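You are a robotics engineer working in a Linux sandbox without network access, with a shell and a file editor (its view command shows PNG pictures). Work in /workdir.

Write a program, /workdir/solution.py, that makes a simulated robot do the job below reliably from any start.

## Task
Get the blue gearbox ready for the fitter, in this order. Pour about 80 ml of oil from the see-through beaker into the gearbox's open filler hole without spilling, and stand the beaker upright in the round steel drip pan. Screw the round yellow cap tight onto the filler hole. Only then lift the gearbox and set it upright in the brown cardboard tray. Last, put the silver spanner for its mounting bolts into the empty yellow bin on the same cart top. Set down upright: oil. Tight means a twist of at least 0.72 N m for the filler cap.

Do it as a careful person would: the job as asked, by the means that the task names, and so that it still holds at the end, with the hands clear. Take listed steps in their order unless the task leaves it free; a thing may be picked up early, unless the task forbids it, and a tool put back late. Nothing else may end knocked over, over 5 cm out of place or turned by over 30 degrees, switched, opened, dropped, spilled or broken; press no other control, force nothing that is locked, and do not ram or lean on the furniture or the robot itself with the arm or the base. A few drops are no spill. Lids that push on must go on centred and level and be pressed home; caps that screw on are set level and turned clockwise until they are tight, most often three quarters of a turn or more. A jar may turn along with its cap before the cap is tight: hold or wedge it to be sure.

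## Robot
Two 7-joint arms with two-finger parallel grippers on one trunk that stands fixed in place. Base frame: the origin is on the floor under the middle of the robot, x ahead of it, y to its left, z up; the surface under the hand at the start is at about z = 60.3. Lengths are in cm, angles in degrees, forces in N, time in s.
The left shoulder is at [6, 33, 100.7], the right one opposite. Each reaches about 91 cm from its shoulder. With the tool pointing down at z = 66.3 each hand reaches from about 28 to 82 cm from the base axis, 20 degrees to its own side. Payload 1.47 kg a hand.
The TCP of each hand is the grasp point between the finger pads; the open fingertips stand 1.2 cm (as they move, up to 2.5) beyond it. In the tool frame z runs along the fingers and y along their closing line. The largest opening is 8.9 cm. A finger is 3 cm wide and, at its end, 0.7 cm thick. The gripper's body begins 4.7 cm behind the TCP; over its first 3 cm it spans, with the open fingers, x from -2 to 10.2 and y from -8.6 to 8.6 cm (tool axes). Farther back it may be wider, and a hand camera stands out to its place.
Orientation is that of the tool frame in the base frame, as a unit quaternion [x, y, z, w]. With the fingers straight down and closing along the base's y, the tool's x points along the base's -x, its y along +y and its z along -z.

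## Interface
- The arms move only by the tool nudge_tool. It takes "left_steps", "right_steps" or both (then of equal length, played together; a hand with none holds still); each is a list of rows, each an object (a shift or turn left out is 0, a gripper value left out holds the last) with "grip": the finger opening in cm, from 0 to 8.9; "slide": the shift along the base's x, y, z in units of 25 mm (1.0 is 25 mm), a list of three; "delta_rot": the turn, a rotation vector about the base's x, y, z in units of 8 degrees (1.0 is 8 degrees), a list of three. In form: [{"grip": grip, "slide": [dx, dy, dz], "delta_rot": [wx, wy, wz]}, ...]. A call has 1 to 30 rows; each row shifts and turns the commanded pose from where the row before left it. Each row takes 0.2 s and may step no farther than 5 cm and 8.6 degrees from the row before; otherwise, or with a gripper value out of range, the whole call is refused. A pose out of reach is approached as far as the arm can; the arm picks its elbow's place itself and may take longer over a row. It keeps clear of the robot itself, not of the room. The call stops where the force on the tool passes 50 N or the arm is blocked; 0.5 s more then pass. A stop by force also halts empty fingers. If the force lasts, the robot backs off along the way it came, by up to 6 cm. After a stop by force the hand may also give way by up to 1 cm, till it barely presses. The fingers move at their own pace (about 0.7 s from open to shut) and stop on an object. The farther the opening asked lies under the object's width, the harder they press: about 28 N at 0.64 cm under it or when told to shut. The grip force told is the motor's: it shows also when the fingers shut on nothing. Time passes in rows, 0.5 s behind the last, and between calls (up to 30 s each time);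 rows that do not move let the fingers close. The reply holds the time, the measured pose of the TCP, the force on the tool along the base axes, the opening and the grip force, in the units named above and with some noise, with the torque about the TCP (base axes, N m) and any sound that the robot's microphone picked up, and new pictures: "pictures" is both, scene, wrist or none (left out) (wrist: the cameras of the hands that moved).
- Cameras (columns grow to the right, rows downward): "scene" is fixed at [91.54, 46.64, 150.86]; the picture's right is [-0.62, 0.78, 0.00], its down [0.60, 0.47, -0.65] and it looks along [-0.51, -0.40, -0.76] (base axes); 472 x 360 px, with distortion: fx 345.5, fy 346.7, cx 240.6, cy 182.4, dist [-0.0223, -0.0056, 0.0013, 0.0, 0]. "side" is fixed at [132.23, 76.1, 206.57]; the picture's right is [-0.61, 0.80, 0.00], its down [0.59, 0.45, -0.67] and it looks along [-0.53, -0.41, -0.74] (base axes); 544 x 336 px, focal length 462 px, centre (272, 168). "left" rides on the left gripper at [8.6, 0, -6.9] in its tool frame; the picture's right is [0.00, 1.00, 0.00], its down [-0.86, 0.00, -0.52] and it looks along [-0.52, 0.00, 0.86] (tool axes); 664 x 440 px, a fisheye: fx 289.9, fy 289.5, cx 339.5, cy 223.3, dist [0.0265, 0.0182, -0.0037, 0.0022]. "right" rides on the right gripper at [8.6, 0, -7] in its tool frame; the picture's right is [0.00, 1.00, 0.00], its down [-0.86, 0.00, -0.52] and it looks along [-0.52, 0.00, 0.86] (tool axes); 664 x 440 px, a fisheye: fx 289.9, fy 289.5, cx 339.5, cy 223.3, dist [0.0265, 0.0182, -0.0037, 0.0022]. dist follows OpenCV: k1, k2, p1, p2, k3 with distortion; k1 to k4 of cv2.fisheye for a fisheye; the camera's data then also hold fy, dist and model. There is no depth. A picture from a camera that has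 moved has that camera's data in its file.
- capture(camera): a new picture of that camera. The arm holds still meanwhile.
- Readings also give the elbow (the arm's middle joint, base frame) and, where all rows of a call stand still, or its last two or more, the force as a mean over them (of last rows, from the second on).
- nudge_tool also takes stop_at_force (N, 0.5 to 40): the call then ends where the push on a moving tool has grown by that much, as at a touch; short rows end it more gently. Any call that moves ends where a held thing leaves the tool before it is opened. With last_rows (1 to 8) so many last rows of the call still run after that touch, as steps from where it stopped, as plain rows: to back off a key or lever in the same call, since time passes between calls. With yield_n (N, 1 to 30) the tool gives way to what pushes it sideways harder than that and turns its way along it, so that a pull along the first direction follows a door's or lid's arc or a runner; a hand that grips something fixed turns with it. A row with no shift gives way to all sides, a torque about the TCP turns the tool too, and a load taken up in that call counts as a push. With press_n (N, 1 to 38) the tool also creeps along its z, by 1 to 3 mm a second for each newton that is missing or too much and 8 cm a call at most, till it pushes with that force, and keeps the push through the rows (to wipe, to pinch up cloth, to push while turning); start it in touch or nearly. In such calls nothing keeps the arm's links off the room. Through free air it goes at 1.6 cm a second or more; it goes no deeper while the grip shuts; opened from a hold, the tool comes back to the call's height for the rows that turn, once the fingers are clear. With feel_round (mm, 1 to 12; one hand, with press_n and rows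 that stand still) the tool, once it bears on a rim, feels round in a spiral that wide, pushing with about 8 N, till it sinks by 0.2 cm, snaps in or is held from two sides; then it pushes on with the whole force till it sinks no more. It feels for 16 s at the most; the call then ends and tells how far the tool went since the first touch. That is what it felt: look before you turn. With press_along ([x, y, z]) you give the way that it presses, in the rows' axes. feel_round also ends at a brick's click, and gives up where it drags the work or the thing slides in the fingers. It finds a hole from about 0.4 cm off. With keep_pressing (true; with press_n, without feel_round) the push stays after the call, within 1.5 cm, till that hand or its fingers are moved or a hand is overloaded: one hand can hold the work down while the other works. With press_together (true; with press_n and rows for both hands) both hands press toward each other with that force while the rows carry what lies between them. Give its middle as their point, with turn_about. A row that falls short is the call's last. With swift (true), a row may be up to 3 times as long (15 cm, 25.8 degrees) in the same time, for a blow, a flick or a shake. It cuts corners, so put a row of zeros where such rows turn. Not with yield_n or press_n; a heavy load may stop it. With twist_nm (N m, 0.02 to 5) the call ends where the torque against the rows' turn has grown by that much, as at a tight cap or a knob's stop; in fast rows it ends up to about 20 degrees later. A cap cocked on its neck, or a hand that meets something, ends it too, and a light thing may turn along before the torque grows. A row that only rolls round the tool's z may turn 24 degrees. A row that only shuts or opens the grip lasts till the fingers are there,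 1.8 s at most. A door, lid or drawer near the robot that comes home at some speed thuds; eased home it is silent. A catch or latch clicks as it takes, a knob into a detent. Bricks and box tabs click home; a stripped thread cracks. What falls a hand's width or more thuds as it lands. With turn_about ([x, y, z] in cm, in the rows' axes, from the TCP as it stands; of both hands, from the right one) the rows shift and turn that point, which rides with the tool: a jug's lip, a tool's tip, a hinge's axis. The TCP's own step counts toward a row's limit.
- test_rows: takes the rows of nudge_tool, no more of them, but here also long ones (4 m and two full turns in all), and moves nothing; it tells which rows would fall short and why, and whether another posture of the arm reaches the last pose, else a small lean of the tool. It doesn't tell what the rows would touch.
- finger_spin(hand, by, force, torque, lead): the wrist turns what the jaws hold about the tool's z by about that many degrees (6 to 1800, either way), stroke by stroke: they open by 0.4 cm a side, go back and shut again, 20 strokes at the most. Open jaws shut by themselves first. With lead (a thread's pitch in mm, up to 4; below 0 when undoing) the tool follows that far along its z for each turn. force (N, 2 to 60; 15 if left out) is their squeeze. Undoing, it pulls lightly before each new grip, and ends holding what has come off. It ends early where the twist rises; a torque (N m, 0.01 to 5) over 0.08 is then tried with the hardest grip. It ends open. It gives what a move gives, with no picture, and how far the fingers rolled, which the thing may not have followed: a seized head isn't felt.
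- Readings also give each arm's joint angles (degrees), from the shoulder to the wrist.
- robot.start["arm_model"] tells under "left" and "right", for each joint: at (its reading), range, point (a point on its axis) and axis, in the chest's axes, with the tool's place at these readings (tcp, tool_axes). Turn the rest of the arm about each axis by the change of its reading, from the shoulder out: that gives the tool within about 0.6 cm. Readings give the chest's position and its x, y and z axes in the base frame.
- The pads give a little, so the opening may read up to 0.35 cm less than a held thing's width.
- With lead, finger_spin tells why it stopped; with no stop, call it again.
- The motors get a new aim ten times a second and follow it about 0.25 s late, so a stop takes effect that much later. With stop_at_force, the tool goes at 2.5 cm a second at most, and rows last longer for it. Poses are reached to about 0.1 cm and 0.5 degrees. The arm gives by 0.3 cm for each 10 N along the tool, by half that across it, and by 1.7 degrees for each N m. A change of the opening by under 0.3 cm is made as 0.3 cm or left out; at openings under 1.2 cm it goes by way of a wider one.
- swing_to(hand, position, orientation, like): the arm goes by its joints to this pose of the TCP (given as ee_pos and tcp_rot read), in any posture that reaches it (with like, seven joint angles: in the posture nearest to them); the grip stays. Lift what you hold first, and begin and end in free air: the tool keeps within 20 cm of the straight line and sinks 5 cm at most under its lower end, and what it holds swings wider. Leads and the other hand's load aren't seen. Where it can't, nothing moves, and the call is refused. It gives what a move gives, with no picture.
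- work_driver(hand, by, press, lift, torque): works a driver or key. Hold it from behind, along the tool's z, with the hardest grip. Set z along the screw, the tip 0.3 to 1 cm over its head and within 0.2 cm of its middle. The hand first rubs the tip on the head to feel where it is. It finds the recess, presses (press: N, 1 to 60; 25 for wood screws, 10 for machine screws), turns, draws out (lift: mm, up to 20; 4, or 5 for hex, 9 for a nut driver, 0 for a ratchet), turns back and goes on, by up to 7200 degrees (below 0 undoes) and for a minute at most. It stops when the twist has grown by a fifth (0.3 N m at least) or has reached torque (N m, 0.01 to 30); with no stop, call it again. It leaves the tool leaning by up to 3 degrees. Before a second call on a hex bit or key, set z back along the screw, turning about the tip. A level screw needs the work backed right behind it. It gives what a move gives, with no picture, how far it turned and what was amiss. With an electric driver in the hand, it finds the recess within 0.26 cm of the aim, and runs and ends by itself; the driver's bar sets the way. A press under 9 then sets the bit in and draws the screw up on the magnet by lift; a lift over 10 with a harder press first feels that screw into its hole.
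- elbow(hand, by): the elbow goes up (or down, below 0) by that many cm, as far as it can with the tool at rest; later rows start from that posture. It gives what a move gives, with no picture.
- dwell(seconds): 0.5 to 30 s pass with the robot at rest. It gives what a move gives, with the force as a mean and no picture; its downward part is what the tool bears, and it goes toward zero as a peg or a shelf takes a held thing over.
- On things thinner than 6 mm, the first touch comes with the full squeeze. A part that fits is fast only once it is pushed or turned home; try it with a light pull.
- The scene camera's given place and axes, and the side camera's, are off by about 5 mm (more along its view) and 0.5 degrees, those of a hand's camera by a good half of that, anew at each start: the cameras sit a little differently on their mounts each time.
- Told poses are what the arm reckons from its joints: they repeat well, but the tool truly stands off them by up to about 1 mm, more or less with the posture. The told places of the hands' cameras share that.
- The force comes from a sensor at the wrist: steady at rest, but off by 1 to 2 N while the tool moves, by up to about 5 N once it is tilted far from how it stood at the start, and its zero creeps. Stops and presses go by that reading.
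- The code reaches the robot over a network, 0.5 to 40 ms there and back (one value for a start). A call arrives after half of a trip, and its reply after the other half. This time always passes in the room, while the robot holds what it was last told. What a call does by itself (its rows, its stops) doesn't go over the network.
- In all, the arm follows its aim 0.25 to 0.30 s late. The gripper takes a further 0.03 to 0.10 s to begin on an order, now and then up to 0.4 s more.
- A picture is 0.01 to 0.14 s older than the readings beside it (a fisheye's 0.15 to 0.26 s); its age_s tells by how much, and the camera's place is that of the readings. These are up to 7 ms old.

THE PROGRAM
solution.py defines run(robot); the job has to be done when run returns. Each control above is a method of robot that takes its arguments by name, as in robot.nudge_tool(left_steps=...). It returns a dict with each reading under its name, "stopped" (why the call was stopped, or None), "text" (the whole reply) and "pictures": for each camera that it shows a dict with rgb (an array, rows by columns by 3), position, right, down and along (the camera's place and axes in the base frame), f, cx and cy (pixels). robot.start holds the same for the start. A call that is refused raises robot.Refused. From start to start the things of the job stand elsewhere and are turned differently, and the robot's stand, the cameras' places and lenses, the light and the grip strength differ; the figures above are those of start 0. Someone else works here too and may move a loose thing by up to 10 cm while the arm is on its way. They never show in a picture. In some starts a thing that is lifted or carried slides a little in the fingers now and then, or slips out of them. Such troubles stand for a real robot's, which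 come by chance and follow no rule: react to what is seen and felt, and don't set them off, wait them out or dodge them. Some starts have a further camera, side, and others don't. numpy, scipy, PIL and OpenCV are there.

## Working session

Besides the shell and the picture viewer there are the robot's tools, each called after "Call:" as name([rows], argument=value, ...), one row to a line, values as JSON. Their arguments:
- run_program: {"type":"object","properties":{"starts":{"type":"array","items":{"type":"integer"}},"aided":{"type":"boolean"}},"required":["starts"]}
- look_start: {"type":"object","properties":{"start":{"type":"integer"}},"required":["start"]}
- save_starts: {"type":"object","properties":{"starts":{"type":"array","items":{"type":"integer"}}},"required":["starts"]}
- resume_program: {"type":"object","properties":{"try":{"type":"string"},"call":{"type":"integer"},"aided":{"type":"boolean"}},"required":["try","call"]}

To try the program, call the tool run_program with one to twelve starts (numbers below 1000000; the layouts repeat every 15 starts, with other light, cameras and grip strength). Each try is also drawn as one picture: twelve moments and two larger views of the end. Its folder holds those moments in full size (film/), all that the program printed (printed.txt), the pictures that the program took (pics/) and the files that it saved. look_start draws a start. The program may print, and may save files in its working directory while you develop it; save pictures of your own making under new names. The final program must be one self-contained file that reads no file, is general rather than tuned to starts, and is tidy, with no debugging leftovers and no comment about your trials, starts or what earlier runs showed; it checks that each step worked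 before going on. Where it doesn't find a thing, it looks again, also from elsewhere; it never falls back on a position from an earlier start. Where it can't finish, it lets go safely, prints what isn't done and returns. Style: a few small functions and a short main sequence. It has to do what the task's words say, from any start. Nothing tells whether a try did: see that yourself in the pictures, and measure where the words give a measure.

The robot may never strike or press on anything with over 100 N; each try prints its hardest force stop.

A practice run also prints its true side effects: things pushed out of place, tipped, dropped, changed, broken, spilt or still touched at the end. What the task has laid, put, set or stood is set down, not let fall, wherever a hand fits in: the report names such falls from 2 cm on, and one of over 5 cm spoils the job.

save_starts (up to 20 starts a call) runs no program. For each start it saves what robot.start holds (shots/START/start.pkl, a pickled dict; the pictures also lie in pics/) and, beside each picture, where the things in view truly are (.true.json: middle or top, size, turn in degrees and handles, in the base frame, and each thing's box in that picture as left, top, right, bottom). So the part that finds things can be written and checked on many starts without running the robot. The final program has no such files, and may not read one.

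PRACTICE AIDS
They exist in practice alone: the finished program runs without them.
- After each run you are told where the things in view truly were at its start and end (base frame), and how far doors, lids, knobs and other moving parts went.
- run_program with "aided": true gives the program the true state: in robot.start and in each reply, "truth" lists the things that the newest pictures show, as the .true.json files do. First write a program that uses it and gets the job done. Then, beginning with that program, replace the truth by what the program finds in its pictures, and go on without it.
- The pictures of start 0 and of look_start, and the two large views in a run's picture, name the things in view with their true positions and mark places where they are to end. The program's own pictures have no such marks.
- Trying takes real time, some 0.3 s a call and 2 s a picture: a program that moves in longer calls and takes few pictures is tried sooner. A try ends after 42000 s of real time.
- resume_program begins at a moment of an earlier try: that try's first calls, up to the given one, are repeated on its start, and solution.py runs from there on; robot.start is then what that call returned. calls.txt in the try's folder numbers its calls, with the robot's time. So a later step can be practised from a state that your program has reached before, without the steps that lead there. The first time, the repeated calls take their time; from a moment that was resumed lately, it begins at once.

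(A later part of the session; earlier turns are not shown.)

```bash
cd /workdir; cat src/d_robot.py; cat src/j_main.py; cat build.py
```

```text
# ---------------------------------------------------------------- the robot

def effort(paths):
    """The rows that it takes, at full pace, to get to each point along paths that are played together."""
    steps = np.diff(paths, axis=1)
    rows = np.maximum(np.linalg.norm(steps[..., :3], axis=-1) / 3, np.linalg.norm(steps[..., 3:], axis=-1) / 5)
    return np.r_[0, np.cumsum(rows.max(0) + 1e-6)]


def rows_along(poses):
    turns = Rotation.from_matrix(axes(poses[1:]) @ np.swapaxes(axes(poses[:-1]), -1, -2)).as_rotvec(degrees=True)
    return [{"slide": (slide / 2.5).tolist(), "delta_rot": (spin / 8).tolist()}
            for slide, spin in zip(np.diff(poses[:, :3], axis=0), turns)]


class Linkage:
    """An arm's seven joints. Its methods work on many postures at once."""

    def __init__(self, model, chest):
        self.points = np.array([*model["point"], model["tcp"]]) + chest
        self.rest, self.ways, self.limits = (np.array(model[key], float) for key in ("at", "axis", "range"))
        self.tool = np.array(model["tool_axes"]).T

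    def links(self, joints):
        """The points of the joints and the tool, the joints' axes, and the tool's axes."""
        spin, points, ways = np.eye(3), [self.points[0] + 0 * joints[:, :3]], []
        for way, link, angle in zip(self.ways, np.diff(self.points, axis=0), (joints - self.rest).T):
            spin = spin @ Rotation.from_rotvec(way * angle[:, None], degrees=True).as_matrix()
            ways.append(spin @ way)
            points.append(points[-1] + spin @ link)
        return np.stack(points, 1), np.stack(ways, 1), spin @ self.tool

    def reach(self, joints, poses, rounds):
        """The postures that come of moving to these poses with the least joint motion, and how far they miss."""
        for _ in range(rounds):
            points, ways, tool = self.links(joints)
            miss = np.c_[(poses[:, :3] - points[:, -1]) / 100,
                         Rotation.from_matrix(axes(poses) @ np.swapaxes(tool, 1, 2)).as_rotvec()]
            effect = np.concatenate([np.cross(ways, points[:, -1:] - points[:, :-1]) / 100, ways], -1)
            damped = np.swapaxes(effect, 1, 2) @ effect + 1e-4 * np.eye(6)
            step = (effect @ np.linalg.solve(damped, miss[..., None]))[..., 0]
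            joints = joints + np.degrees(step) / np.maximum(abs(step).max(1, keepdims=True) / 0.4, 1)
        return joints, 100 * np.linalg.norm(miss, axis=1)

    def leeway(self, joints):
        return np.minimum(joints - self.limits[:, 0], self.limits[:, 1] - joints).min(1)

    def strength(self, joints):
        """The load that the shoulder can bear at the tool, beside the arm's own weight."""
        points, ways, _ = self.links(joints)
        elbow, wrist, tool = abs(np.cross(points[:, [3, 4, 7]] - points[:, 1:2], ways[:, 1:2])[..., 2]).T / 100
        return (SHOULDER_TORQUE - 37.6 * elbow - 33.9 * wrist) / np.maximum(tool, 0.3) - 6.2


class Arm:
    """One arm with its gripper and camera."""

    def __init__(self, cell, name, side):
        self.cell, self.name, self.side = cell, name, side
        self.shoulder = np.array(cell.reply["chest position"]) + [6, 33 * side, 0]
        self.linkage = Linkage(cell.reply["arm_model"][name], cell.reply["chest position"])
        self.parked = aim(np.array([38, 50 * side, 100]), 0)
        self.mount = np.zeros(6)
        self.put_back = None       # where the hand took up what it holds

    def read(self, key):
        return np.array(self.cell.reply[f"{self.name}_{key}"], float)

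    def bearing(self, pose):
        return np.degrees(np.arctan2(pose[..., 1] - self.shoulder[1], pose[..., 0] - self.shoulder[0]))

    def unwound(self, pose):
        """The same pose, with its yaw within the wrist's range."""
        return aim(pose[:3], self.bearing(pose) + self.twist(pose), *pose[4:])

    @property
    def pose(self):
        upright = Rotation.from_quat(self.read("tcp_rot")).as_matrix() * [1, -1, -1]
        yaw, roll, dip = Rotation.from_matrix(upright).as_euler("ZXY", degrees=True)
        return self.unwound(np.r_[self.read("ee_pos"), yaw, -dip, roll])

    def spare_reach(self, poses):
        x, y, z = np.moveaxis(((self.shoulder - poses[..., :3])[..., None, :] @ axes(poses))[..., 0, :], -1, 0)
        return 64.9 - np.hypot(z + WRIST_BEHIND, np.hypot(x, y) - WRIST_ASIDE)

    def twist(self, poses):
        """How far the hand faces to the left of the arm's own direction."""
        return wrap(poses[..., 3] - self.bearing(poses))

    def strain(self, poses):
        """The cost of poses that leave the arm stretched, folded or wound up, or its wrist straight or cramped."""
        spare = np.array([self.spare_reach(poses), self.spare_reach(cruising(poses))])
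        twist = abs(self.twist(poses))
        other_arm = np.linalg.norm((wrist(poses) - self.shoulder * [1, -1, 1])[..., :2], axis=-1)
        return (2 * tight(spare.min(0) - 0.5) + 2 * tight(46 - spare.max(0)) + 15 * tight(160 - twist)
                + 15 * tight(np.maximum(twist - 7, 4 * (FLAT - poses[..., 4]))) + 4 * tight(other_arm - 21)
                + tight(self.cell.room(carried(WRIST_CIRCLE, poses), skip=["robot"]) - WRIST_RADIUS))

    def crosses(self, start, end):
        """Whether a flat hand would pass the arm's own direction, where the wrist can flip over."""
        return (self.twist(start) * self.twist(end) < 0) & (np.minimum(start[..., 4], end[..., 4]) > FLAT)

    def path_to(self, pose):
        """The straight way to a pose, bent where it would pass too far from the shoulder or too near."""
        path = np.linspace(self.pose, self.unwound(pose), 40)
        spare = self.spare_reach(path)
        allowed = np.clip(spare, min(3, spare[0], spare[-1]), max(42, spare[0], spare[-1]))
        return shifted(path, ahead(self.bearing(path), spare - allowed))

    def go(self, pose, pace=1.0):
        self.cell.go({self: pose}, pace)

    def rise(self, pace=1.0):
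        """Go straight up to cruising height; where the robot's own body bars that, on toward the arm's side."""
        if self.pose[2] < CRUISE - 0.5:
            require(not self.cell.play({self: self.path_to(cruising(self.pose))}, pace), "the hand does not come free")
        if self.pose[2] < CRUISE - 1.2:
            self.go(shifted(cruising(self.pose), [3, 8 * self.side, 0]), pace)

    def travel(self, pose, pace=1.0):
        """Go to above a pose, over everything that stands on the cart."""
        self.rise(pace)
        if self.crosses(self.pose, pose):
            bearing = -15 * self.side
            self.go(aim(self.shoulder + ahead(bearing, 55, 3), bearing, self.pose[4]), pace)
        self.go(cruising(pose), pace)

    def plain_posture(self, poses):
        return stack(-self.side * self.bearing(poses), 10, 0, 110, 0, 55, self.side * self.twist(poses))

    def swing(self, pose, posture=None):
        """Take up a pose with an empty hand, in the arm's plain posture unless another is given."""
        self.rise()
        posture = self.plain_posture(pose) if posture is None else posture
        try:
            self.cell.call("swing_to", hand=self.name, position=pose[:3].tolist(), like=posture.tolist(),
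                           orientation=Rotation.from_matrix(axes(pose)).as_quat().tolist())
        except Failed:
            self.go(pose)

    def park(self):
        if np.linalg.norm(self.pose - self.parked) > 3:
            self.swing(self.parked)

    def grip(self, width):
        if abs(self.read("gripper_width") - width) > 0.2:
            self.cell.call("nudge_tool", **{f"{self.name}_steps": [{"grip": float(width)}]})

    def holds(self, name):
        return WIDTHS[name][0] < self.read("gripper_width") < WIDTHS[name][1] and self.read("grasp_force") > 8

    def touch_down(self, depth, force=3):
        """Sink slowly by up to `depth`; tells whether the hand or its load has touched something."""
        return self.cell.play({self: self.path_to(raised(self.pose, -depth))}, 0.05, stop_at_force=force)

    def take_up(self, name):
        """Close the fingers on a thing and lift it off."""
        self.grip(0)
        require(self.holds(name), f"the fingers have not closed on the {name}")
        self.put_back = self.pose
        self.go(raised(self.pose, 2), 0.2)
        require(self.holds(name), f"the {name} has slipped out")

    def set_down(self, pose, opening, clear, force=3, slack=2.0):
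        """Lower the load to within `slack` of a pose, feeling the way from the height `clear` on, and leave it."""
        self.go(raised(pose, clear), GENTLE)
        touched = self.cell.play({self: self.path_to(raised(pose, 1))}, 0.2, stop_at_force=force + 2)
        require(touched or self.touch_down(2.5, force), "there is nothing to set the load on")
        require(self.pose[2] - pose[2] < slack, "something is in the way of the load")
        self.grip(opening)
        self.put_back = None
        self.go(raised(self.pose, 5), 0.3)
        self.rise()

    def let_go(self):
        """Put back what the hand has taken up, and open it."""
        opening = min(self.read("gripper_width") + 2.5, OPEN)
        if self.put_back is not None and any(map(self.holds, WIDTHS)):
            self.travel(self.put_back, GENTLE)
            self.set_down(self.put_back, opening, clear=8, slack=8)
        self.put_back = None
        self.grip(opening)

    def look(self):
        self.cell.call("dwell", seconds=0.5)
        return View(self.cell.robot.capture(camera=self.name)["pictures"][self.name], self.mount)


class Cell:
    """The robot and what it knows of the things on the cart."""

    def __init__(self, robot):
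        self.robot, self.reply = robot, robot.start
        self.arms = self.left, self.right = Arm(self, "left", 1), Arm(self, "right", -1)
        self.looks = dict(LOOKS)             # of the things that are still to be handled
        self.places = dict(dict.fromkeys(LOOKS), robot=np.zeros(3))
        self.top = self.oil_at_start = None

    def call(self, tool, **arguments):
        try:
            self.reply = getattr(self.robot, tool)(**arguments)
        except self.robot.Refused as refusal:
            raise Failed(f"{tool} was refused: {refusal}") from None

    def play(self, paths, pace, **options):
        """Move hands along their paths together, easing in and out; tells whether the motion was stopped."""
        rows = effort(np.array(list(paths.values()))) / pace
        calls = int(np.ceil(rows[-1] / 30))
        t = np.linspace(0, 1, int(np.ceil(rows[-1] / calls)) + 1)
        for i in range(calls):
            marks = (i + t * t * (3 - 2 * t)) / calls * rows[-1]
            steps = {f"{arm.name}_steps": rows_along(stack(*(np.interp(marks, rows, column) for column in path.T)))
                     for arm, path in paths.items()}
            self.call("nudge_tool", **steps, **options)
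            if self.reply["stopped"]:
                return True
        return False

    def follow(self, paths, pace=1.0, **options):
        require(not self.play(paths, pace, **options), f"a move was stopped: {self.reply['stopped']}")
        for arm, path in paths.items():
            miss = arm.pose - path[-1]
            require(np.linalg.norm(miss[:3]) < 1.2 and abs(wrap(miss[3:])).max() < 3,
                    f"the {arm.name} arm fell short of its aim")

    def go(self, poses, pace=1.0, **options):
        self.follow({arm: arm.path_to(pose) for arm, pose in poses.items()}, pace, **options)

    def inside(self, point, name):
        return clearance(point[None], SOLIDS[name], self.places[name]) < 0

    def room(self, points, skip=()):
        """The least distance of each set of points from the things on the cart and from the robot's body."""
        return np.min([np.max([clearance(points, SOLIDS[name], place, within) for within in {False, name in HOLLOW}], 0)
                       for name, place in self.places.items() if place is not None and name not in skip], 0)


# ---------------------------------------------------------------- the job

STEPS = [("set up the cameras", calibrate_cameras, ["gearbox", "beaker", "pan", "bin", "tray"]),
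         ("pour the oil and stand the beaker in the pan", pour_oil, ["gearbox", "beaker", "pan"]),
         ("screw the cap on", fit_cap, ["gearbox", "cap"]),
         ("tighten the cap", tighten_cap, ["gearbox"]),
         ("set the gearbox in the tray", pack_gearbox, ["gearbox", "tray"]),
         ("put the spanner into the bin", stow_spanner, ["bin"])]


def get_clear(cell):
    """Put back what the hands hold and move them out of the way."""
    for action in (Arm.let_go, Arm.rise, Arm.park):
        for arm in sorted(cell.arms, key=lambda arm: -arm.pose[2]):
            action(arm)


def attempt(cell, what, step, needed=()):
    """Get clear, look afresh for the needed things and do a step; where that fails, begin again."""
    for _ in range(8):
        try:
            get_clear(cell)
            if needed:
                survey(cell, needed)
            step(cell)
            return True
        except Failed as failure:
            print(f"Could not {what}: {failure}")
    return False


def run(robot):
    cell, steps = Cell(robot), list(STEPS)
    while steps and attempt(cell, *steps[0]):
        steps.pop(0)
    attempt(cell, "get the hands clear", get_clear)
    print("Not done: " + "; ".join(what for what, _, _ in steps) if steps else "The job is done.")
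import sys,glob
s=''.join(open(f).read() for f in sorted(glob.glob('/workdir/src/*.py')))
for f in sys.argv[1:]:
    s+='\n\n'+(open('/workdir/dev/'+f).read() if f.endswith('.py') else f+'\n')
open('/workdir/solution.py','w').write(s)
```

```bash
cd /workdir; cat src/a_head.py src/c_room.py src/e_look.py
```

```text
"""Fill, cap and pack a gearbox, then put its spanner away.

Lengths are in cm, angles in degrees, forces in N. A thing's place is (x, y, yaw); a hand's pose is
(x, y, z, yaw, tilt, roll). Things are found by their outlines in the hand cameras' pictures.
"""
from collections import namedtuple

import cv2
import numpy as np
from scipy.ndimage import gaussian_filter, map_coordinates
from scipy.optimize import brentq, least_squares
from scipy.spatial.distance import cdist
from scipy.spatial.transform import Rotation

TABLE = 60.3
FLOOR = 0.4                  # of the pan, the tray and the bin, above the table
NECK_TOP, CAP_TOP = TABLE + 11.76, TABLE + 12.2
HOLE_RADIUS, BODY_RADIUS, CAP_RADIUS = 2.33, 5.57, 3.15
BEAKER_HEIGHT, RIM_RADIUS = 12.0, 3.565
WIDTHS = {"beaker": (6.4, 7.4), "cap": (5.85, 6.85), "shaft": (0.8, 2.8), "spanner": (0.25, 1.9)}    # in a grip
OPEN = 8.9
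CRUISE = TABLE + 26          # hands travel at this height
FLAT = 35                    # a hand that tilts by more may come into line with the forearm
WRIST_BEHIND, WRIST_ASIDE = 24.7, 7.6        # from the grasp point
SHOULDER_TORQUE = 48.5       # N m
GENTLE = 0.5                 # the pace with a load


class Failed(Exception):
    """A step did not work."""


class Cramped(Failed):
    """There is no room for a step as it was planned."""


def require(condition, complaint, failure=Failed):
    if not condition:
        raise failure(complaint)


# ---------------------------------------------------------------- geometry

def stack(*columns):
    return np.stack(np.broadcast_arrays(*columns), -1).astype(float)


def grid(*axes):
    """All combinations of the axes' values, as one flat array per axis."""
    return [a.ravel() for a in np.meshgrid(*axes, indexing="ij")]


def wrap(angle):
    return (angle + 180) % 360 - 180


def ramp(value, low, high):
    return np.clip((value - low) / (high - low), 0, 1)


def frame(yaw, tilt=0.0, roll=0.0):
    """Tool axes: camera side facing `yaw`, fingers leaning that way by `tilt`, then rolled about that way."""
    angles = stack(yaw, roll, np.negative(tilt))
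    matrices = Rotation.from_euler("ZXY", angles.reshape(-1, 3), degrees=True).as_matrix() * [1, -1, -1]
    return matrices.reshape(angles.shape + (3,))


def axes(pose):
    return frame(pose[..., 3], pose[..., 4], pose[..., 5])


def turn(yaw):
    return frame(yaw) * [1, -1, -1]


def ahead(yaw, distance, z=0.0):
    return stack(distance * np.cos(np.radians(yaw)), distance * np.sin(np.radians(yaw)), z)


def at(place, z):
    return stack(place[..., 0], place[..., 1], z)


def aim(point, yaw, tilt=0.0, roll=0.0, offset=(0, 0, 0)):
    """The hand pose that brings the tool-frame point `offset` to `point`."""
    position = point - (frame(yaw, tilt, roll) @ np.array(offset, float)[..., None])[..., 0]
    return stack(*np.moveaxis(position, -1, 0), yaw, tilt, roll)


def shifted(pose, by):
    return pose + stack(*np.moveaxis(np.array(by, float), -1, 0), 0, 0, 0)


def raised(pose, height):
    return shifted(pose, stack(0, 0, height))


def cruising(pose):
    return raised(pose, np.maximum(CRUISE - pose[..., 2], 0))


def beside(pose, place, lift=0.0):
    """A hand pose given in a thing's own axes, in the base frame."""
    position = (turn(place[..., 2]) @ pose[..., :3, None])[..., 0] + at(place, lift)
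    return aim(position, pose[..., 3] + place[..., 2], pose[..., 4], pose[..., 5])


def backed_off(pose, distance):
    return shifted(pose, -distance * axes(pose)[..., 2])


def wrist(pose):
    return backed_off(pose, WRIST_BEHIND)[..., :3]


def carried(shape, pose):
    """Tool-frame points in the base frame."""
    return pose[..., None, :3] + shape @ np.swapaxes(axes(pose), -1, -2)




# ---------------------------------------------------------------- room to move

# upright solids: (x, y, half length, half width, rounding, height)
HOUSING = [(0, 0, 0, 0, BODY_RADIUS, 8.4), (0, 0, 0, 0, 4.4, 9.4), (0, 0, 0, 0, CAP_RADIUS, 12.3)]
FEET_AND_BOSS = [(0, 0, 8.4, 5, 0, 1.7), (7, 0, 1.3, 2.8, 0, 8.3)]
SHAFTS = [(10, 0, 2.6, 0.65, 0, 6.2), (0, 8, 1, 3, 0, 6.7)]
SOLIDS = {"gearbox": HOUSING + FEET_AND_BOSS + SHAFTS, "cap": [(0, 0, 0, 0, CAP_RADIUS, 1.6)],
          "beaker": [(0, 0, 0, 0, RIM_RADIUS, BEAKER_HEIGHT)], "pan": [(0, 0, 0, 0, 6.2, 6)],
          "tray": [(0, 0, 13, 10, 0, 4.9)], "bin": [(0, 0, 13.6, 10, 0, 13)],
          "spanner": [(0, 0, SPANNER_END, 1.5, 0, 0.8)], "robot": [(0, 0, 16, 50, 0, 14)]}
HOLLOW = "tray", "bin"
WALL = 0.7
WRIST_RADIUS = 4.5           # of its housing, whose middle lies somewhere on WRIST_CIRCLE in the tool frame
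WRIST_CIRCLE = ring(WRIST_ASIDE, -WRIST_BEHIND, count=16)[:, 0]


def fingertip(width):
    """How far the fingers reach beyond the grasp point at this opening."""
    return 2.46 - 0.105 * (width / 2 - 0.95) ** 2


def hand_shape(width):
    """Tool-frame points on the outside of a hand with this opening."""
    finger = [(0, fingertip(width)), (0.7, fingertip(width)), (1.5, 0.3), (0, -1), (1.5, -1.5), (2.5, -3),
              (3.5, -5), (4.3, -6.5), (4.3, -8)]
    half = [(x, width / 2 + y, z) for x in (-1.5, 0, 1.5) for y, z in finger]
    half += [(x, y, z) for x in (-2, 2.5) for y in (2, 5.4) for z in (-4.7, -8, -12, -16)]
    half += [(x, 1.4, z) for x in (6, 10.5) for z in (-6.3, -9.5)] + [(-5.8, 2.5, z) for z in (-8, -12)]
    half += [(x, y, z) for x, y in ((5, 0), (0, 5), (-5, 0)) for z in (-20, -26)]
    return np.concatenate([half, np.array(half) * [1, -1, 1]])


def clearance(points, solids, place=np.zeros(3), within=False):
    """The least distance of each set of points from a thing's solids or, `within` it, from its wall."""
    x, y, z = np.moveaxis((points - at(place, TABLE)) @ turn(place[2]), -1, 0)

    def beyond(a, b):
        return np.hypot(np.maximum(a, 0), np.maximum(b, 0)) + np.minimum(np.maximum(a, b), 0)

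    gaps = []
    for centre_x, centre_y, half_x, half_y, rounding, height in solids:
        level = beyond(abs(x - centre_x) - half_x, abs(y - centre_y) - half_y) - rounding
        gaps.append(beyond(-level - WALL if within else level, z - height).min(-1))
    return np.min(gaps, 0)


def tight(margin):
    """The cost of a margin: it grows beyond any use as the margin vanishes."""
    return 1 / np.maximum(margin, 1e-3)


def cheapest(cost, what):
    require(cost.min() < 20, f"there is no room to {what}")
    return np.unravel_index(cost.argmin(), cost.shape)


# ---------------------------------------------------------------- finding things

CART_DEPTH = 60
VIEWPOINTS = np.array([[(47, 27, 95, 0, 0, 0), (47, -19, 95, 0, 0, 0)],
                       [(64, 22, 92, 0, 28, 0), (64, -14, 92, 0, 28, 0)],
                       [(42, 30, 87, -70, 10, 0), (42, -22, 87, 70, 10, 0)],
                       [(62, 30, 87, -70, 10, 0), (62, -14, 87, 70, 10, 0)]], float)


def cart_top(views):
    """The corners of the area to search. It ends at the cart's far edge, for the handles there look like a spanner."""
    xs, ys, apart = np.arange(14, 104, CELL / 2), np.arange(-38, 50, CELL / 2), round(CART_DEPTH / CELL)
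    crosswise = np.maximum(level_maps(views, xs, ys, TABLE)["edge"].real, 0).mean(1)
    near_edge = xs[0] + CELL * (crosswise[:-apart] + crosswise[apart:]).argmax()
    return np.array([(near_edge - 2, ys[0]), (near_edge + CART_DEPTH - 2, ys[-1])])


def around(cell, place, distance=12):
    return np.clip(np.clip(place[:2], *cell.top) + [[-distance], [distance]], *cell.top)


def survey(cell, needed):
    """Find the things on the cart, from further viewpoints as long as a needed one is missing."""
    for arm, pose in zip(cell.arms, VIEWPOINTS[0]):
        arm.grip(OPEN)
        arm.swing(pose)
    views, missing = [arm.look() for arm in cell.arms], set(cell.looks)
    for poses in VIEWPOINTS[1:]:
        cell.go(dict(zip(cell.arms, poses)))
        views += [arm.look() for arm in cell.arms]
        cell.top = cart_top(views)
        for name in list(missing):
            area = cell.top if name in needed or cell.places[name] is None else around(cell, cell.places[name])
            place, sureness = find(views, cell.looks[name], *area)
            if sureness > cell.looks[name].sure:
                cell.places[name] = place
                missing.remove(name)
        if missing.isdisjoint(needed):
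            break
    cell.go({arm: arm.parked for arm in cell.arms})
    require(missing.isdisjoint(needed), "not found: " + ", ".join(missing.intersection(needed)))


def relocate(cell, name, views, lift=0.0):
    """Find a thing anew around its last place; tells whether it has moved."""
    last = cell.places[name]
    place, sureness = find(views, cell.looks[name], *around(cell, last), lift)
    moved = np.hypot(*(place - last)[:2]) > 1.5 or abs(wrap(place[2] - last[2])) > 6
    require(sureness > (0.8 if moved else 0.6) * cell.looks[name].sure, f"the {name} is out of sight")
    cell.places[name] = place
    return moved


def in_place(cell, name, views, slack=1.0):
    """Whether a thing shows where it is expected; if so, its place is made exact."""
    place, share = refine(views, cell.looks[name], cell.places[name])
    if share < 0.22 or np.hypot(*(place - cell.places[name])[:2]) > slack:
        return False
    cell.places[name] = place
    return True


def approach(cell, name, plan, heights=(10, 5, 0), pace=1.0):
    """Lower hands to the poses that plan(cell) gives in a thing's own axes, starting afresh if it has moved."""
    for _ in range(4):
        poses = plan(cell)
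        lift = CRUISE - min(pose[2] for pose in poses.values())
        for arm, pose in poses.items():
            arm.travel(beside(pose, cell.places[name], lift), pace)
        if relocate(cell, name, [arm.look() for arm in poses]):
            continue
        for height in heights:
            paths = {arm: arm.path_to(beside(pose, cell.places[name], height)) for arm, pose in poses.items()}
            if cell.play(paths, 0.25, stop_at_force=5) or not in_place(cell, name, [arm.look() for arm in poses]):
                break
        else:
            cell.go({arm: beside(pose, cell.places[name], heights[-1]) for arm, pose in poses.items()}, 0.1)
            return poses
    raise Failed(f"the hands do not get to the {name}")


def calibrate_cameras(cell):
    """Measure how each camera sits on its hand, from views of the gearbox from all sides."""
    def model(values):
        return np.concatenate([HOLE, SHOULDER]) + [at(values, 0), np.zeros(3)], values[2:]

    for arm in cell.arms:
        views = []
        for yaw, height, *offset in ((-110, 18, 0, 0), (-110, 6, 0, 0), (-10, 6, -5, 4), (70, 6, 0, 0),
                                     (110, 18, -5, -5)):
            hole = at(cell.places["gearbox"], NECK_TOP)
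            bearing = arm.bearing(hole)
            arm.go(aim(hole + turn(bearing) @ [*offset, height], bearing + yaw))
            views.append(arm.look())
            if len(views) == 1:
                relocate(cell, "gearbox", views)
        arm.park()
        guesses = stack(*cell.places["gearbox"][:2], *grid(*[np.linspace(-0.6, 0.6, 4)] * 2), 0, 0, 0, 0)
        fits = [fit_outline(views, model, guess, [1, 1, 0.5, 0.5, 0.5, 0.3, 0.3, 0.3], (16, 10, 5, 3, 2))
                for guess in guesses]
        values, shares = max(fits, key=lambda fit: fit[1].mean())
        require(shares.min() > 0.6, f"the {arm.name} camera's views of the gearbox do not agree")
        arm.mount = values[2:]
```

```bash
cd /workdir; cat dev/t_wr.py dev/t_bk.py dev/log.py dev/rs.py dev/ed.py; diff dev/src_038/f_oil.py src/f_oil.py
```

```text
import sys,pickle,importlib,time; sys.path.insert(0,'/workdir'); sys.path.insert(0,'/workdir/dev')
import numpy as np
import solution as N, old_sol as O
np.set_printoptions(precision=0,suppress=True)
T=pickle.load(open('/workdir/dev/truths.pkl','rb'))
class R: start=pickle.load(open('/workdir/shots/0/start.pkl','rb'))
def mk(S,t,late=True):
    c=S.Cell(R); c.places.update({k:np.array(v,float) for k,v in t.items()}); c.places['bin'][2]+=90
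    if late: c.places['beaker']=c.places['pan']; del c.places['cap']
    return c
for S in (N,O):
    S.Arm.grip=lambda *a:None
    def ch(cost,w,S=S):
        S.LAST=cost.min(); return np.unravel_index(cost.argmin(),cost.shape)
    S.cheapest=ch
def wr(c,pose): return float(c.room(N.carried(N.WRIST_CIRCLE,pose),skip=['robot'])-4)
if __name__=='__main__':
  rng=np.random.default_rng(0)
  for n,t in T.items():
    s=f'{n:2d}'
    for k in range(6):
        d=np.r_[rng.uniform(-7,7,2),rng.uniform(-180,180)]*(k>0); out=[]
        for S in (O,N):
            c=mk(S,t); c.places['gearbox']+=d
            p=S.plan_tightening(c); a,g=next(iter(p.items()))
            cn=mk(N,t); out.append(f"{S.LAST:.1f}/{a.name[0]}{g[4]:.0f}/w{wr(cn,N.beside(g,c.places['gearbox'])):.0f}")
        s+=' | '+' '.join(out)
    print(s,flush=True)
from t_wr import *
np.set_printoptions(precision=1,suppress=True)
for n,t in T.items():
    c=mk(N,t,False); a=c.left
    g=N.beside(N.plan_beaker_grasp(c)[a],c.places['beaker']); c1=N.LAST
    p=N.beside(N.plan_pour(c)[a],c.places['gearbox']); c2=N.LAST
    q=N.beside(N.plan_beaker_grasp(c,'pan')[a],c.places['pan']); c3=N.LAST
    grasps=N.HeldBeaker(a).standing(np.zeros(2),0,np.arange(0,360,5)); poses=N.beside(grasps,c.places['beaker'])
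    cost=N.tight(c.room(N.carried(N.hand_shape(N.OPEN),poses),skip=['beaker','pan']))+2*a.strain(poses)
    same=a.twist(poses)*a.twist(p)>0; k=np.where(same,cost,1e9).argmin()
    print(n,f'grasp tw {a.twist(g):.0f} c{c1:.1f} | pour tw {a.twist(p):.0f} c{c2:.1f} | pan tw {a.twist(q):.0f} c{c3:.1f} || same side tw {a.twist(poses[k]):.0f} c{cost[k]:.1f}')
import pickle, time, sys, traceback
np.set_printoptions(precision=2,suppress=True,linewidth=200)
_F=open('log.txt','w')
def say(*a): _F.write(' '.join(map(str,a))+'\n'); _F.flush()
_print=print
def print(*a,**k): _print(*a,**k); say('>>>',*a)
LOG=[]; TRUTH={}; RAW={}; CALLS=[0]
TN={'worm gearbox':'gearbox','filler cap':'cap','oil beaker':'beaker','cleaning pan':'pan','kit tray':'tray','parts bin':'bin','spanner':'spanner'}
def _truth(r):
    for t in r.get('truth') or []:
        if 'top' in t: t=dict(t,centre=t['top'],name={'wash beaker':'cleaning pan'}.get(t['name'],t['name']))
        if 'centre' in t and t['name'] in TN:
            n=TN[t['name']]; c=np.array(t['centre'][:2]); RAW[n]=t
            if n=='gearbox': c=c-turn(t['yaw'])[:2,:2]@[2.1,2.7]
            p=np.r_[c,t['yaw']+90*(n=='bin')]
            if n in TRUTH and np.hypot(*(p-TRUTH[n])[:2])>.5 and n not in HELD: say('   TRUTH',n,TRUTH[n],'->',p,'z',t['centre'][2])
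            TRUTH[n]=p
HELD={'beaker','cap'}
def _who(k=2):
    return '/'.join(f.name for f in traceback.extract_stack()[:-k] if f.name not in ('<module>','run','attempt','<genexpr>','<dictcomp>','<lambda>','<listcomp>','_w','_run','main','go','follow','play') and 'solution' in f.filename)
def _look(self):
    self.cell.call("dwell", seconds=0.5)
    r=self.cell.robot.capture(camera=self.name); CALLS[0]+=1; _truth(r)
    v=View(r["pictures"][self.name], self.mount); v.idx=len(LOG)
    LOG.append(dict(pic=r["pictures"][self.name],hand=self.name,pose=self.pose,mount=self.mount,truth=dict(TRUTH),raw=dict(RAW),who=_who(),call=CALLS[0],places=dict(self.cell.places),width=self.read('gripper_width')))
    return v
Arm.look=_look
def _err(name,p):
    t=TRUTH.get(name)
    if t is None: return p
    e=p-t; per=LOOKS[name].period; e[2]=(e[2]+per/2)%per-per/2 if per else 0
    return f'err {e}'
_find,_refine=find,refine; _depth=[0]
def _nm(l): return 'gearbox' if l is CAPPED_GEARBOX else next((n for n,x in LOOKS.items() if x is l),'spanner')
def find(views,looks,low,high,lift=0.0):
    name=_nm(looks); t=time.process_time()
    fits=sorted([(*_refine(views,looks,p,lift),sc) for p,sc in search(views,looks,low,high,lift)],key=lambda f:-f[1]-f[2]); p,s=fits[0][0],fits[0][1]+fits[0][2]
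    say(f'  FIND {name} {_who(1)} v{views[-1].idx} z{LOG[views[-1].idx]["pose"][2]:.0f} {_err(name,p)} sure {s:.2f} next {fits[1][1]+fits[1][2]:.2f} ({time.process_time()-t:.1f}s)'); return p,s
def refine(views,looks,*a):
    p,s=_refine(views,looks,*a); name=_nm(looks)
    say(f'  REFINE {name} {_who(1)} v{views[-1].idx} z{LOG[views[-1].idx]["pose"][2]:.0f} {_err(name,p)} share {s:.2f}')
    return p,s
_call=Cell.call
def call(self,tool,**k):
    t0=time.time(); _call(self,tool,**k); CALLS[0]+=1
    if tool=='dwell' and k['seconds']<1 and 'haul' not in _who(): return
    r=self.reply; s=f"#{CALLS[0]} t{r['clock']:.0f} r{time.time()-t0:.0f} {_who()} {tool if tool!='nudge_tool' else ''}"
    for a in self.arms:
        if f'{a.name}_steps' in k or k.get('hand')==a.name or tool=='dwell':
            s+=f" | {a.name[0].upper()}{len(k.get(a.name+'_steps',''))} {np.round(a.pose,1).tolist()} F{r[a.name+'_force']} T{r[a.name+'_torque']} w{r[a.name+'_gripper_width']} g{r[a.name+'_grasp_force']} q{np.round(a.read('joint angles')).astype(int).tolist()}"
    say(s.replace(', ',' '))
    tail=r['text'].split('chest axes')[-1].split('\n')[1:]
    if tail or r['stopped']: say('   NOTE',r['stopped'],'|',' '.join(tail)[:500])
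Cell.call=call
def _spy(name):
    f=globals()[name]
    def _w(*a,**k):
        o=f(*a,**k); say('  ',name.upper(),{x.name:p for x,p in o.items()} if isinstance(o,dict) else o); return o
    globals()[name]=_w
for _n in ('plan_pour','plan_carry','plan_grips','plan_tightening','find_held_cap','plan_spanner','find_spanner'): _spy(_n)
_measure=HeldBeaker.measure
def measure(self):
    v=_measure(self); say('   MEASURE %.1f'%v,'rim',self.rim@frame(0,45).T,'pitch %.1f'%(self.tilt-45),'true',RAW.get('beaker',{}).get('tilt')); return v
HeldBeaker.measure=measure
_cheapest=cheapest
def cheapest(c,w): say(f'   cost {c.min():.1f} {w}'); return _cheapest(c,w)
_run=run
def run(robot):
    t0=time.time()
    try: (globals().get('trial') or _run)(robot)
    except Exception: print(traceback.format_exc()[-700:])
    pickle.dump(LOG,open('log.pkl','wb')); print('real',round(time.time()-t0),'calls',CALLS[0],'pics',len(LOG))

_fo=fit_outline
def fit_outline(*a,**k):
    o=_fo(*a,**k); w=_who(1)
    if 'refine' not in w and 'find' not in w.split('/'): say('  FIT',w,o)
    return o
_Cell_init=Cell.__init__
def _init(self,robot):
    if 'arm_model' not in robot.start: robot.start['arm_model']=ARM_MODEL
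    _Cell_init(self,robot)
Cell.__init__=_init
ARM_MODEL={'left': {'at': [80.0, -22.18, -59.24, 122.46, -20.17, 70.45, -150.23], 'range': [[-175.0, 175.0], [-116.0, 118.0], [-175.0, 175.0], [-3.0, 181.0], [-175.0, 175.0], [-95.0, 178.0], [-175.0, 175.0]], 'point': [[6.0, 33.0, 0.0], [6.0, 33.0, 0.0], [4.08, 43.89, 27.13], [8.96, 42.23, 28.15], [40.43, 27.34, 23.56], [40.43, 27.34, 23.56], [47.03, 23.57, 13.86]], 'axis': [[0.0, 0.0, -1.0], [0.9848, 0.1736, 0.0], [0.0655, -0.3717, -0.926], [0.3655, 0.8725, -0.3244], [-0.8186, 0.4672, 0.3342], [0.4958, 0.8684, 0.0006], [-0.0007, -0.0003, 1.0]], 'slides': [False, False, False, False, False, False, False], 'tcp': [47.04, 23.58, -1.12], 'tool_axes': [[-1.0, -0.0007, -0.0007], [-0.0007, 1.0, 0.0003], [0.0007, 0.0003, -1.0]]}, 'right': {'at': [26.82, -1.91, 4.44, 117.53, 0.09, 64.42, -148.95], 'range': [[-175.0, 175.0], [-116.0, 118.0], [-175.0, 175.0], [-3.0, 181.0], [-175.0, 175.0], [-95.0, 178.0], [-175.0, 175.0]], 'point': [[6.0, -33.0, 0.0], [6.0, -33.0, 0.0], [5.13, -33.44, 29.28], [9.61, -30.72, 29.46], [38.89, -12.97, 21.63], [38.89, -12.97, 21.63], [45.39, -9.05, 11.92]], 'axis': [[0.0, 0.0, 1.0], [-0.4512, 0.8924, 0.0], [-0.0297, -0.015, 0.9994], [-0.5189, 0.8548, -0.0026], [0.7713, 0.4669, -0.4326], [-0.5183, 0.8552, -0.0012], [-0.0001, -0.0015, -1.0]], 'slides': [False, False, False, False, False, False, False], 'tcp': [45.38, -9.07, -3.06], 'tool_axes': [[-1.0, -0.0029, 0.0002], [-0.0029, 1.0, -0.0015], [-0.0001, -0.0015, -1.0]]}}
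def sub(f,a,b):
    s=open('/workdir/src/'+f).read(); assert s.count(a)==1,(f,a,s.count(a)); open('/workdir/src/'+f,'w').write(s.replace(a,b))
6c6
< CLING = 11                           # ml: oil is thick, so this much more stays in the beaker than its lean allows
---
> CLING = 14                           # ml: oil is thick, so this much more stays in the beaker than its lean allows
9a10
> BEAKER_IN_HAND = ring(3.4, np.arange(-12, 1, 3), count=12)[..., 0, :].reshape(-1, 3) @ frame(0, BEAKER_TILT) + RIM_IN_HAND
78a80,84
> def beaker_strain(arm, poses):
>     """The cost of poses with the beaker: it is best kept on one side of the arm, to spare it a wide turn."""
>     return arm.strain(poses) + (arm.twist(poses) > 0)
> 
> 
84c90
<     cost = tight(room) + 2 * cell.left.strain(poses)
---
>     cost = tight(room) + 2 * beaker_strain(cell.left, poses)
93,94c99
<     wall = ring(3.4, np.array([0, -3, -6, -9, -12]), count=12)[..., 0, :].reshape(-1, 3)
<     points = carried(np.concatenate([hand_shape(7), wall @ frame(0, BEAKER_TILT) + RIM_IN_HAND]), poses)
---
>     points = carried(np.concatenate([hand_shape(7), BEAKER_IN_HAND]), poses)
97c102,103
<     return {cell.left: pours[cheapest((tight(room) + cell.left.strain(poses)).max(1), "pour")][0]}
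---
>     return {cell.left: pours[cheapest((tight(room) + beaker_strain(cell.left, poses)).max(1), "pour")][0]}
> 
98a105,112
> def nearest_stand(cell, beaker):
>     """The pose, near the hand's own, in which it can stand the beaker on a free spot among the other things."""
>     arm, places = cell.left, np.array([cell.places[name][:2] for name in ("beaker", "pan", "gearbox", "tray")])
>     x, y, swivel = grid(*np.linspace(places.min(0), places.max(0), 16).T, np.arange(-90, 91, 30))
>     poses = np.array([arm.put_back, *beaker.standing(stack(x, y), 0, arm.pose[3] + swivel)])
>     room = cell.room(carried(np.concatenate([hand_shape(OPEN), BEAKER_IN_HAND]), poses), skip=["beaker"])
>     way = np.linalg.norm(poses[:, :2] - arm.pose[:2], axis=1) + abs(arm.twist(poses) - arm.twist(arm.pose)) / 5
>     return poses[(6 * tight(room) + 2 * arm.strain(poses) + 5 * arm.crosses(arm.pose, poses) + way / 3).argmin()]
100c114,115
< def bring_beaker(cell, name, plan):
---
> 
> def bring_beaker(cell, beaker, name, plan):
108c123,125
<         if not relocate(cell, name, [arm.look()]):
---
>         view = arm.look()
>         beaker.find_rim(view)
>         if not relocate(cell, name, [view]):
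135c152
<     bring_beaker(cell, "pan", lambda c: plan_beaker_grasp(c, "pan"))
---
>     bring_beaker(cell, beaker, "pan", lambda c: plan_beaker_grasp(c, "pan"))
146,151c163,165
< def pour_oil(cell):
<     arm, beaker = cell.left, HeldBeaker(cell.left)
<     arm.grip(OPEN)
<     approach(cell, "beaker", plan_beaker_grasp)
<     arm.take_up("beaker")
<     bring_beaker(cell, "gearbox", plan_pour)
---
> def pour_dose(cell, beaker):
>     """Pour until the beaker's level has sunk by the dose."""
>     bring_beaker(cell, beaker, "gearbox", plan_pour)
157,158c171
<             print(f"Poured {poured:.0f} ml of oil.")
<             return stand_beaker(cell, beaker)
---
>             return print(f"Poured {poured:.0f} ml of oil.")
160a174,188
> 
> 
> def pour_oil(cell):
>     arm, beaker = cell.left, HeldBeaker(cell.left)
>     arm.grip(OPEN)
>     approach(cell, "beaker", plan_beaker_grasp)
>     arm.take_up("beaker")
>     try:
>         arm.rise(GENTLE)
>         beaker.find_rim(arm.look())
>         pour_dose(cell, beaker)
>         stand_beaker(cell, beaker)
>     finally:
>         if arm.holds("beaker"):
>             arm.put_back = nearest_stand(cell, HeldBeaker(arm))
```

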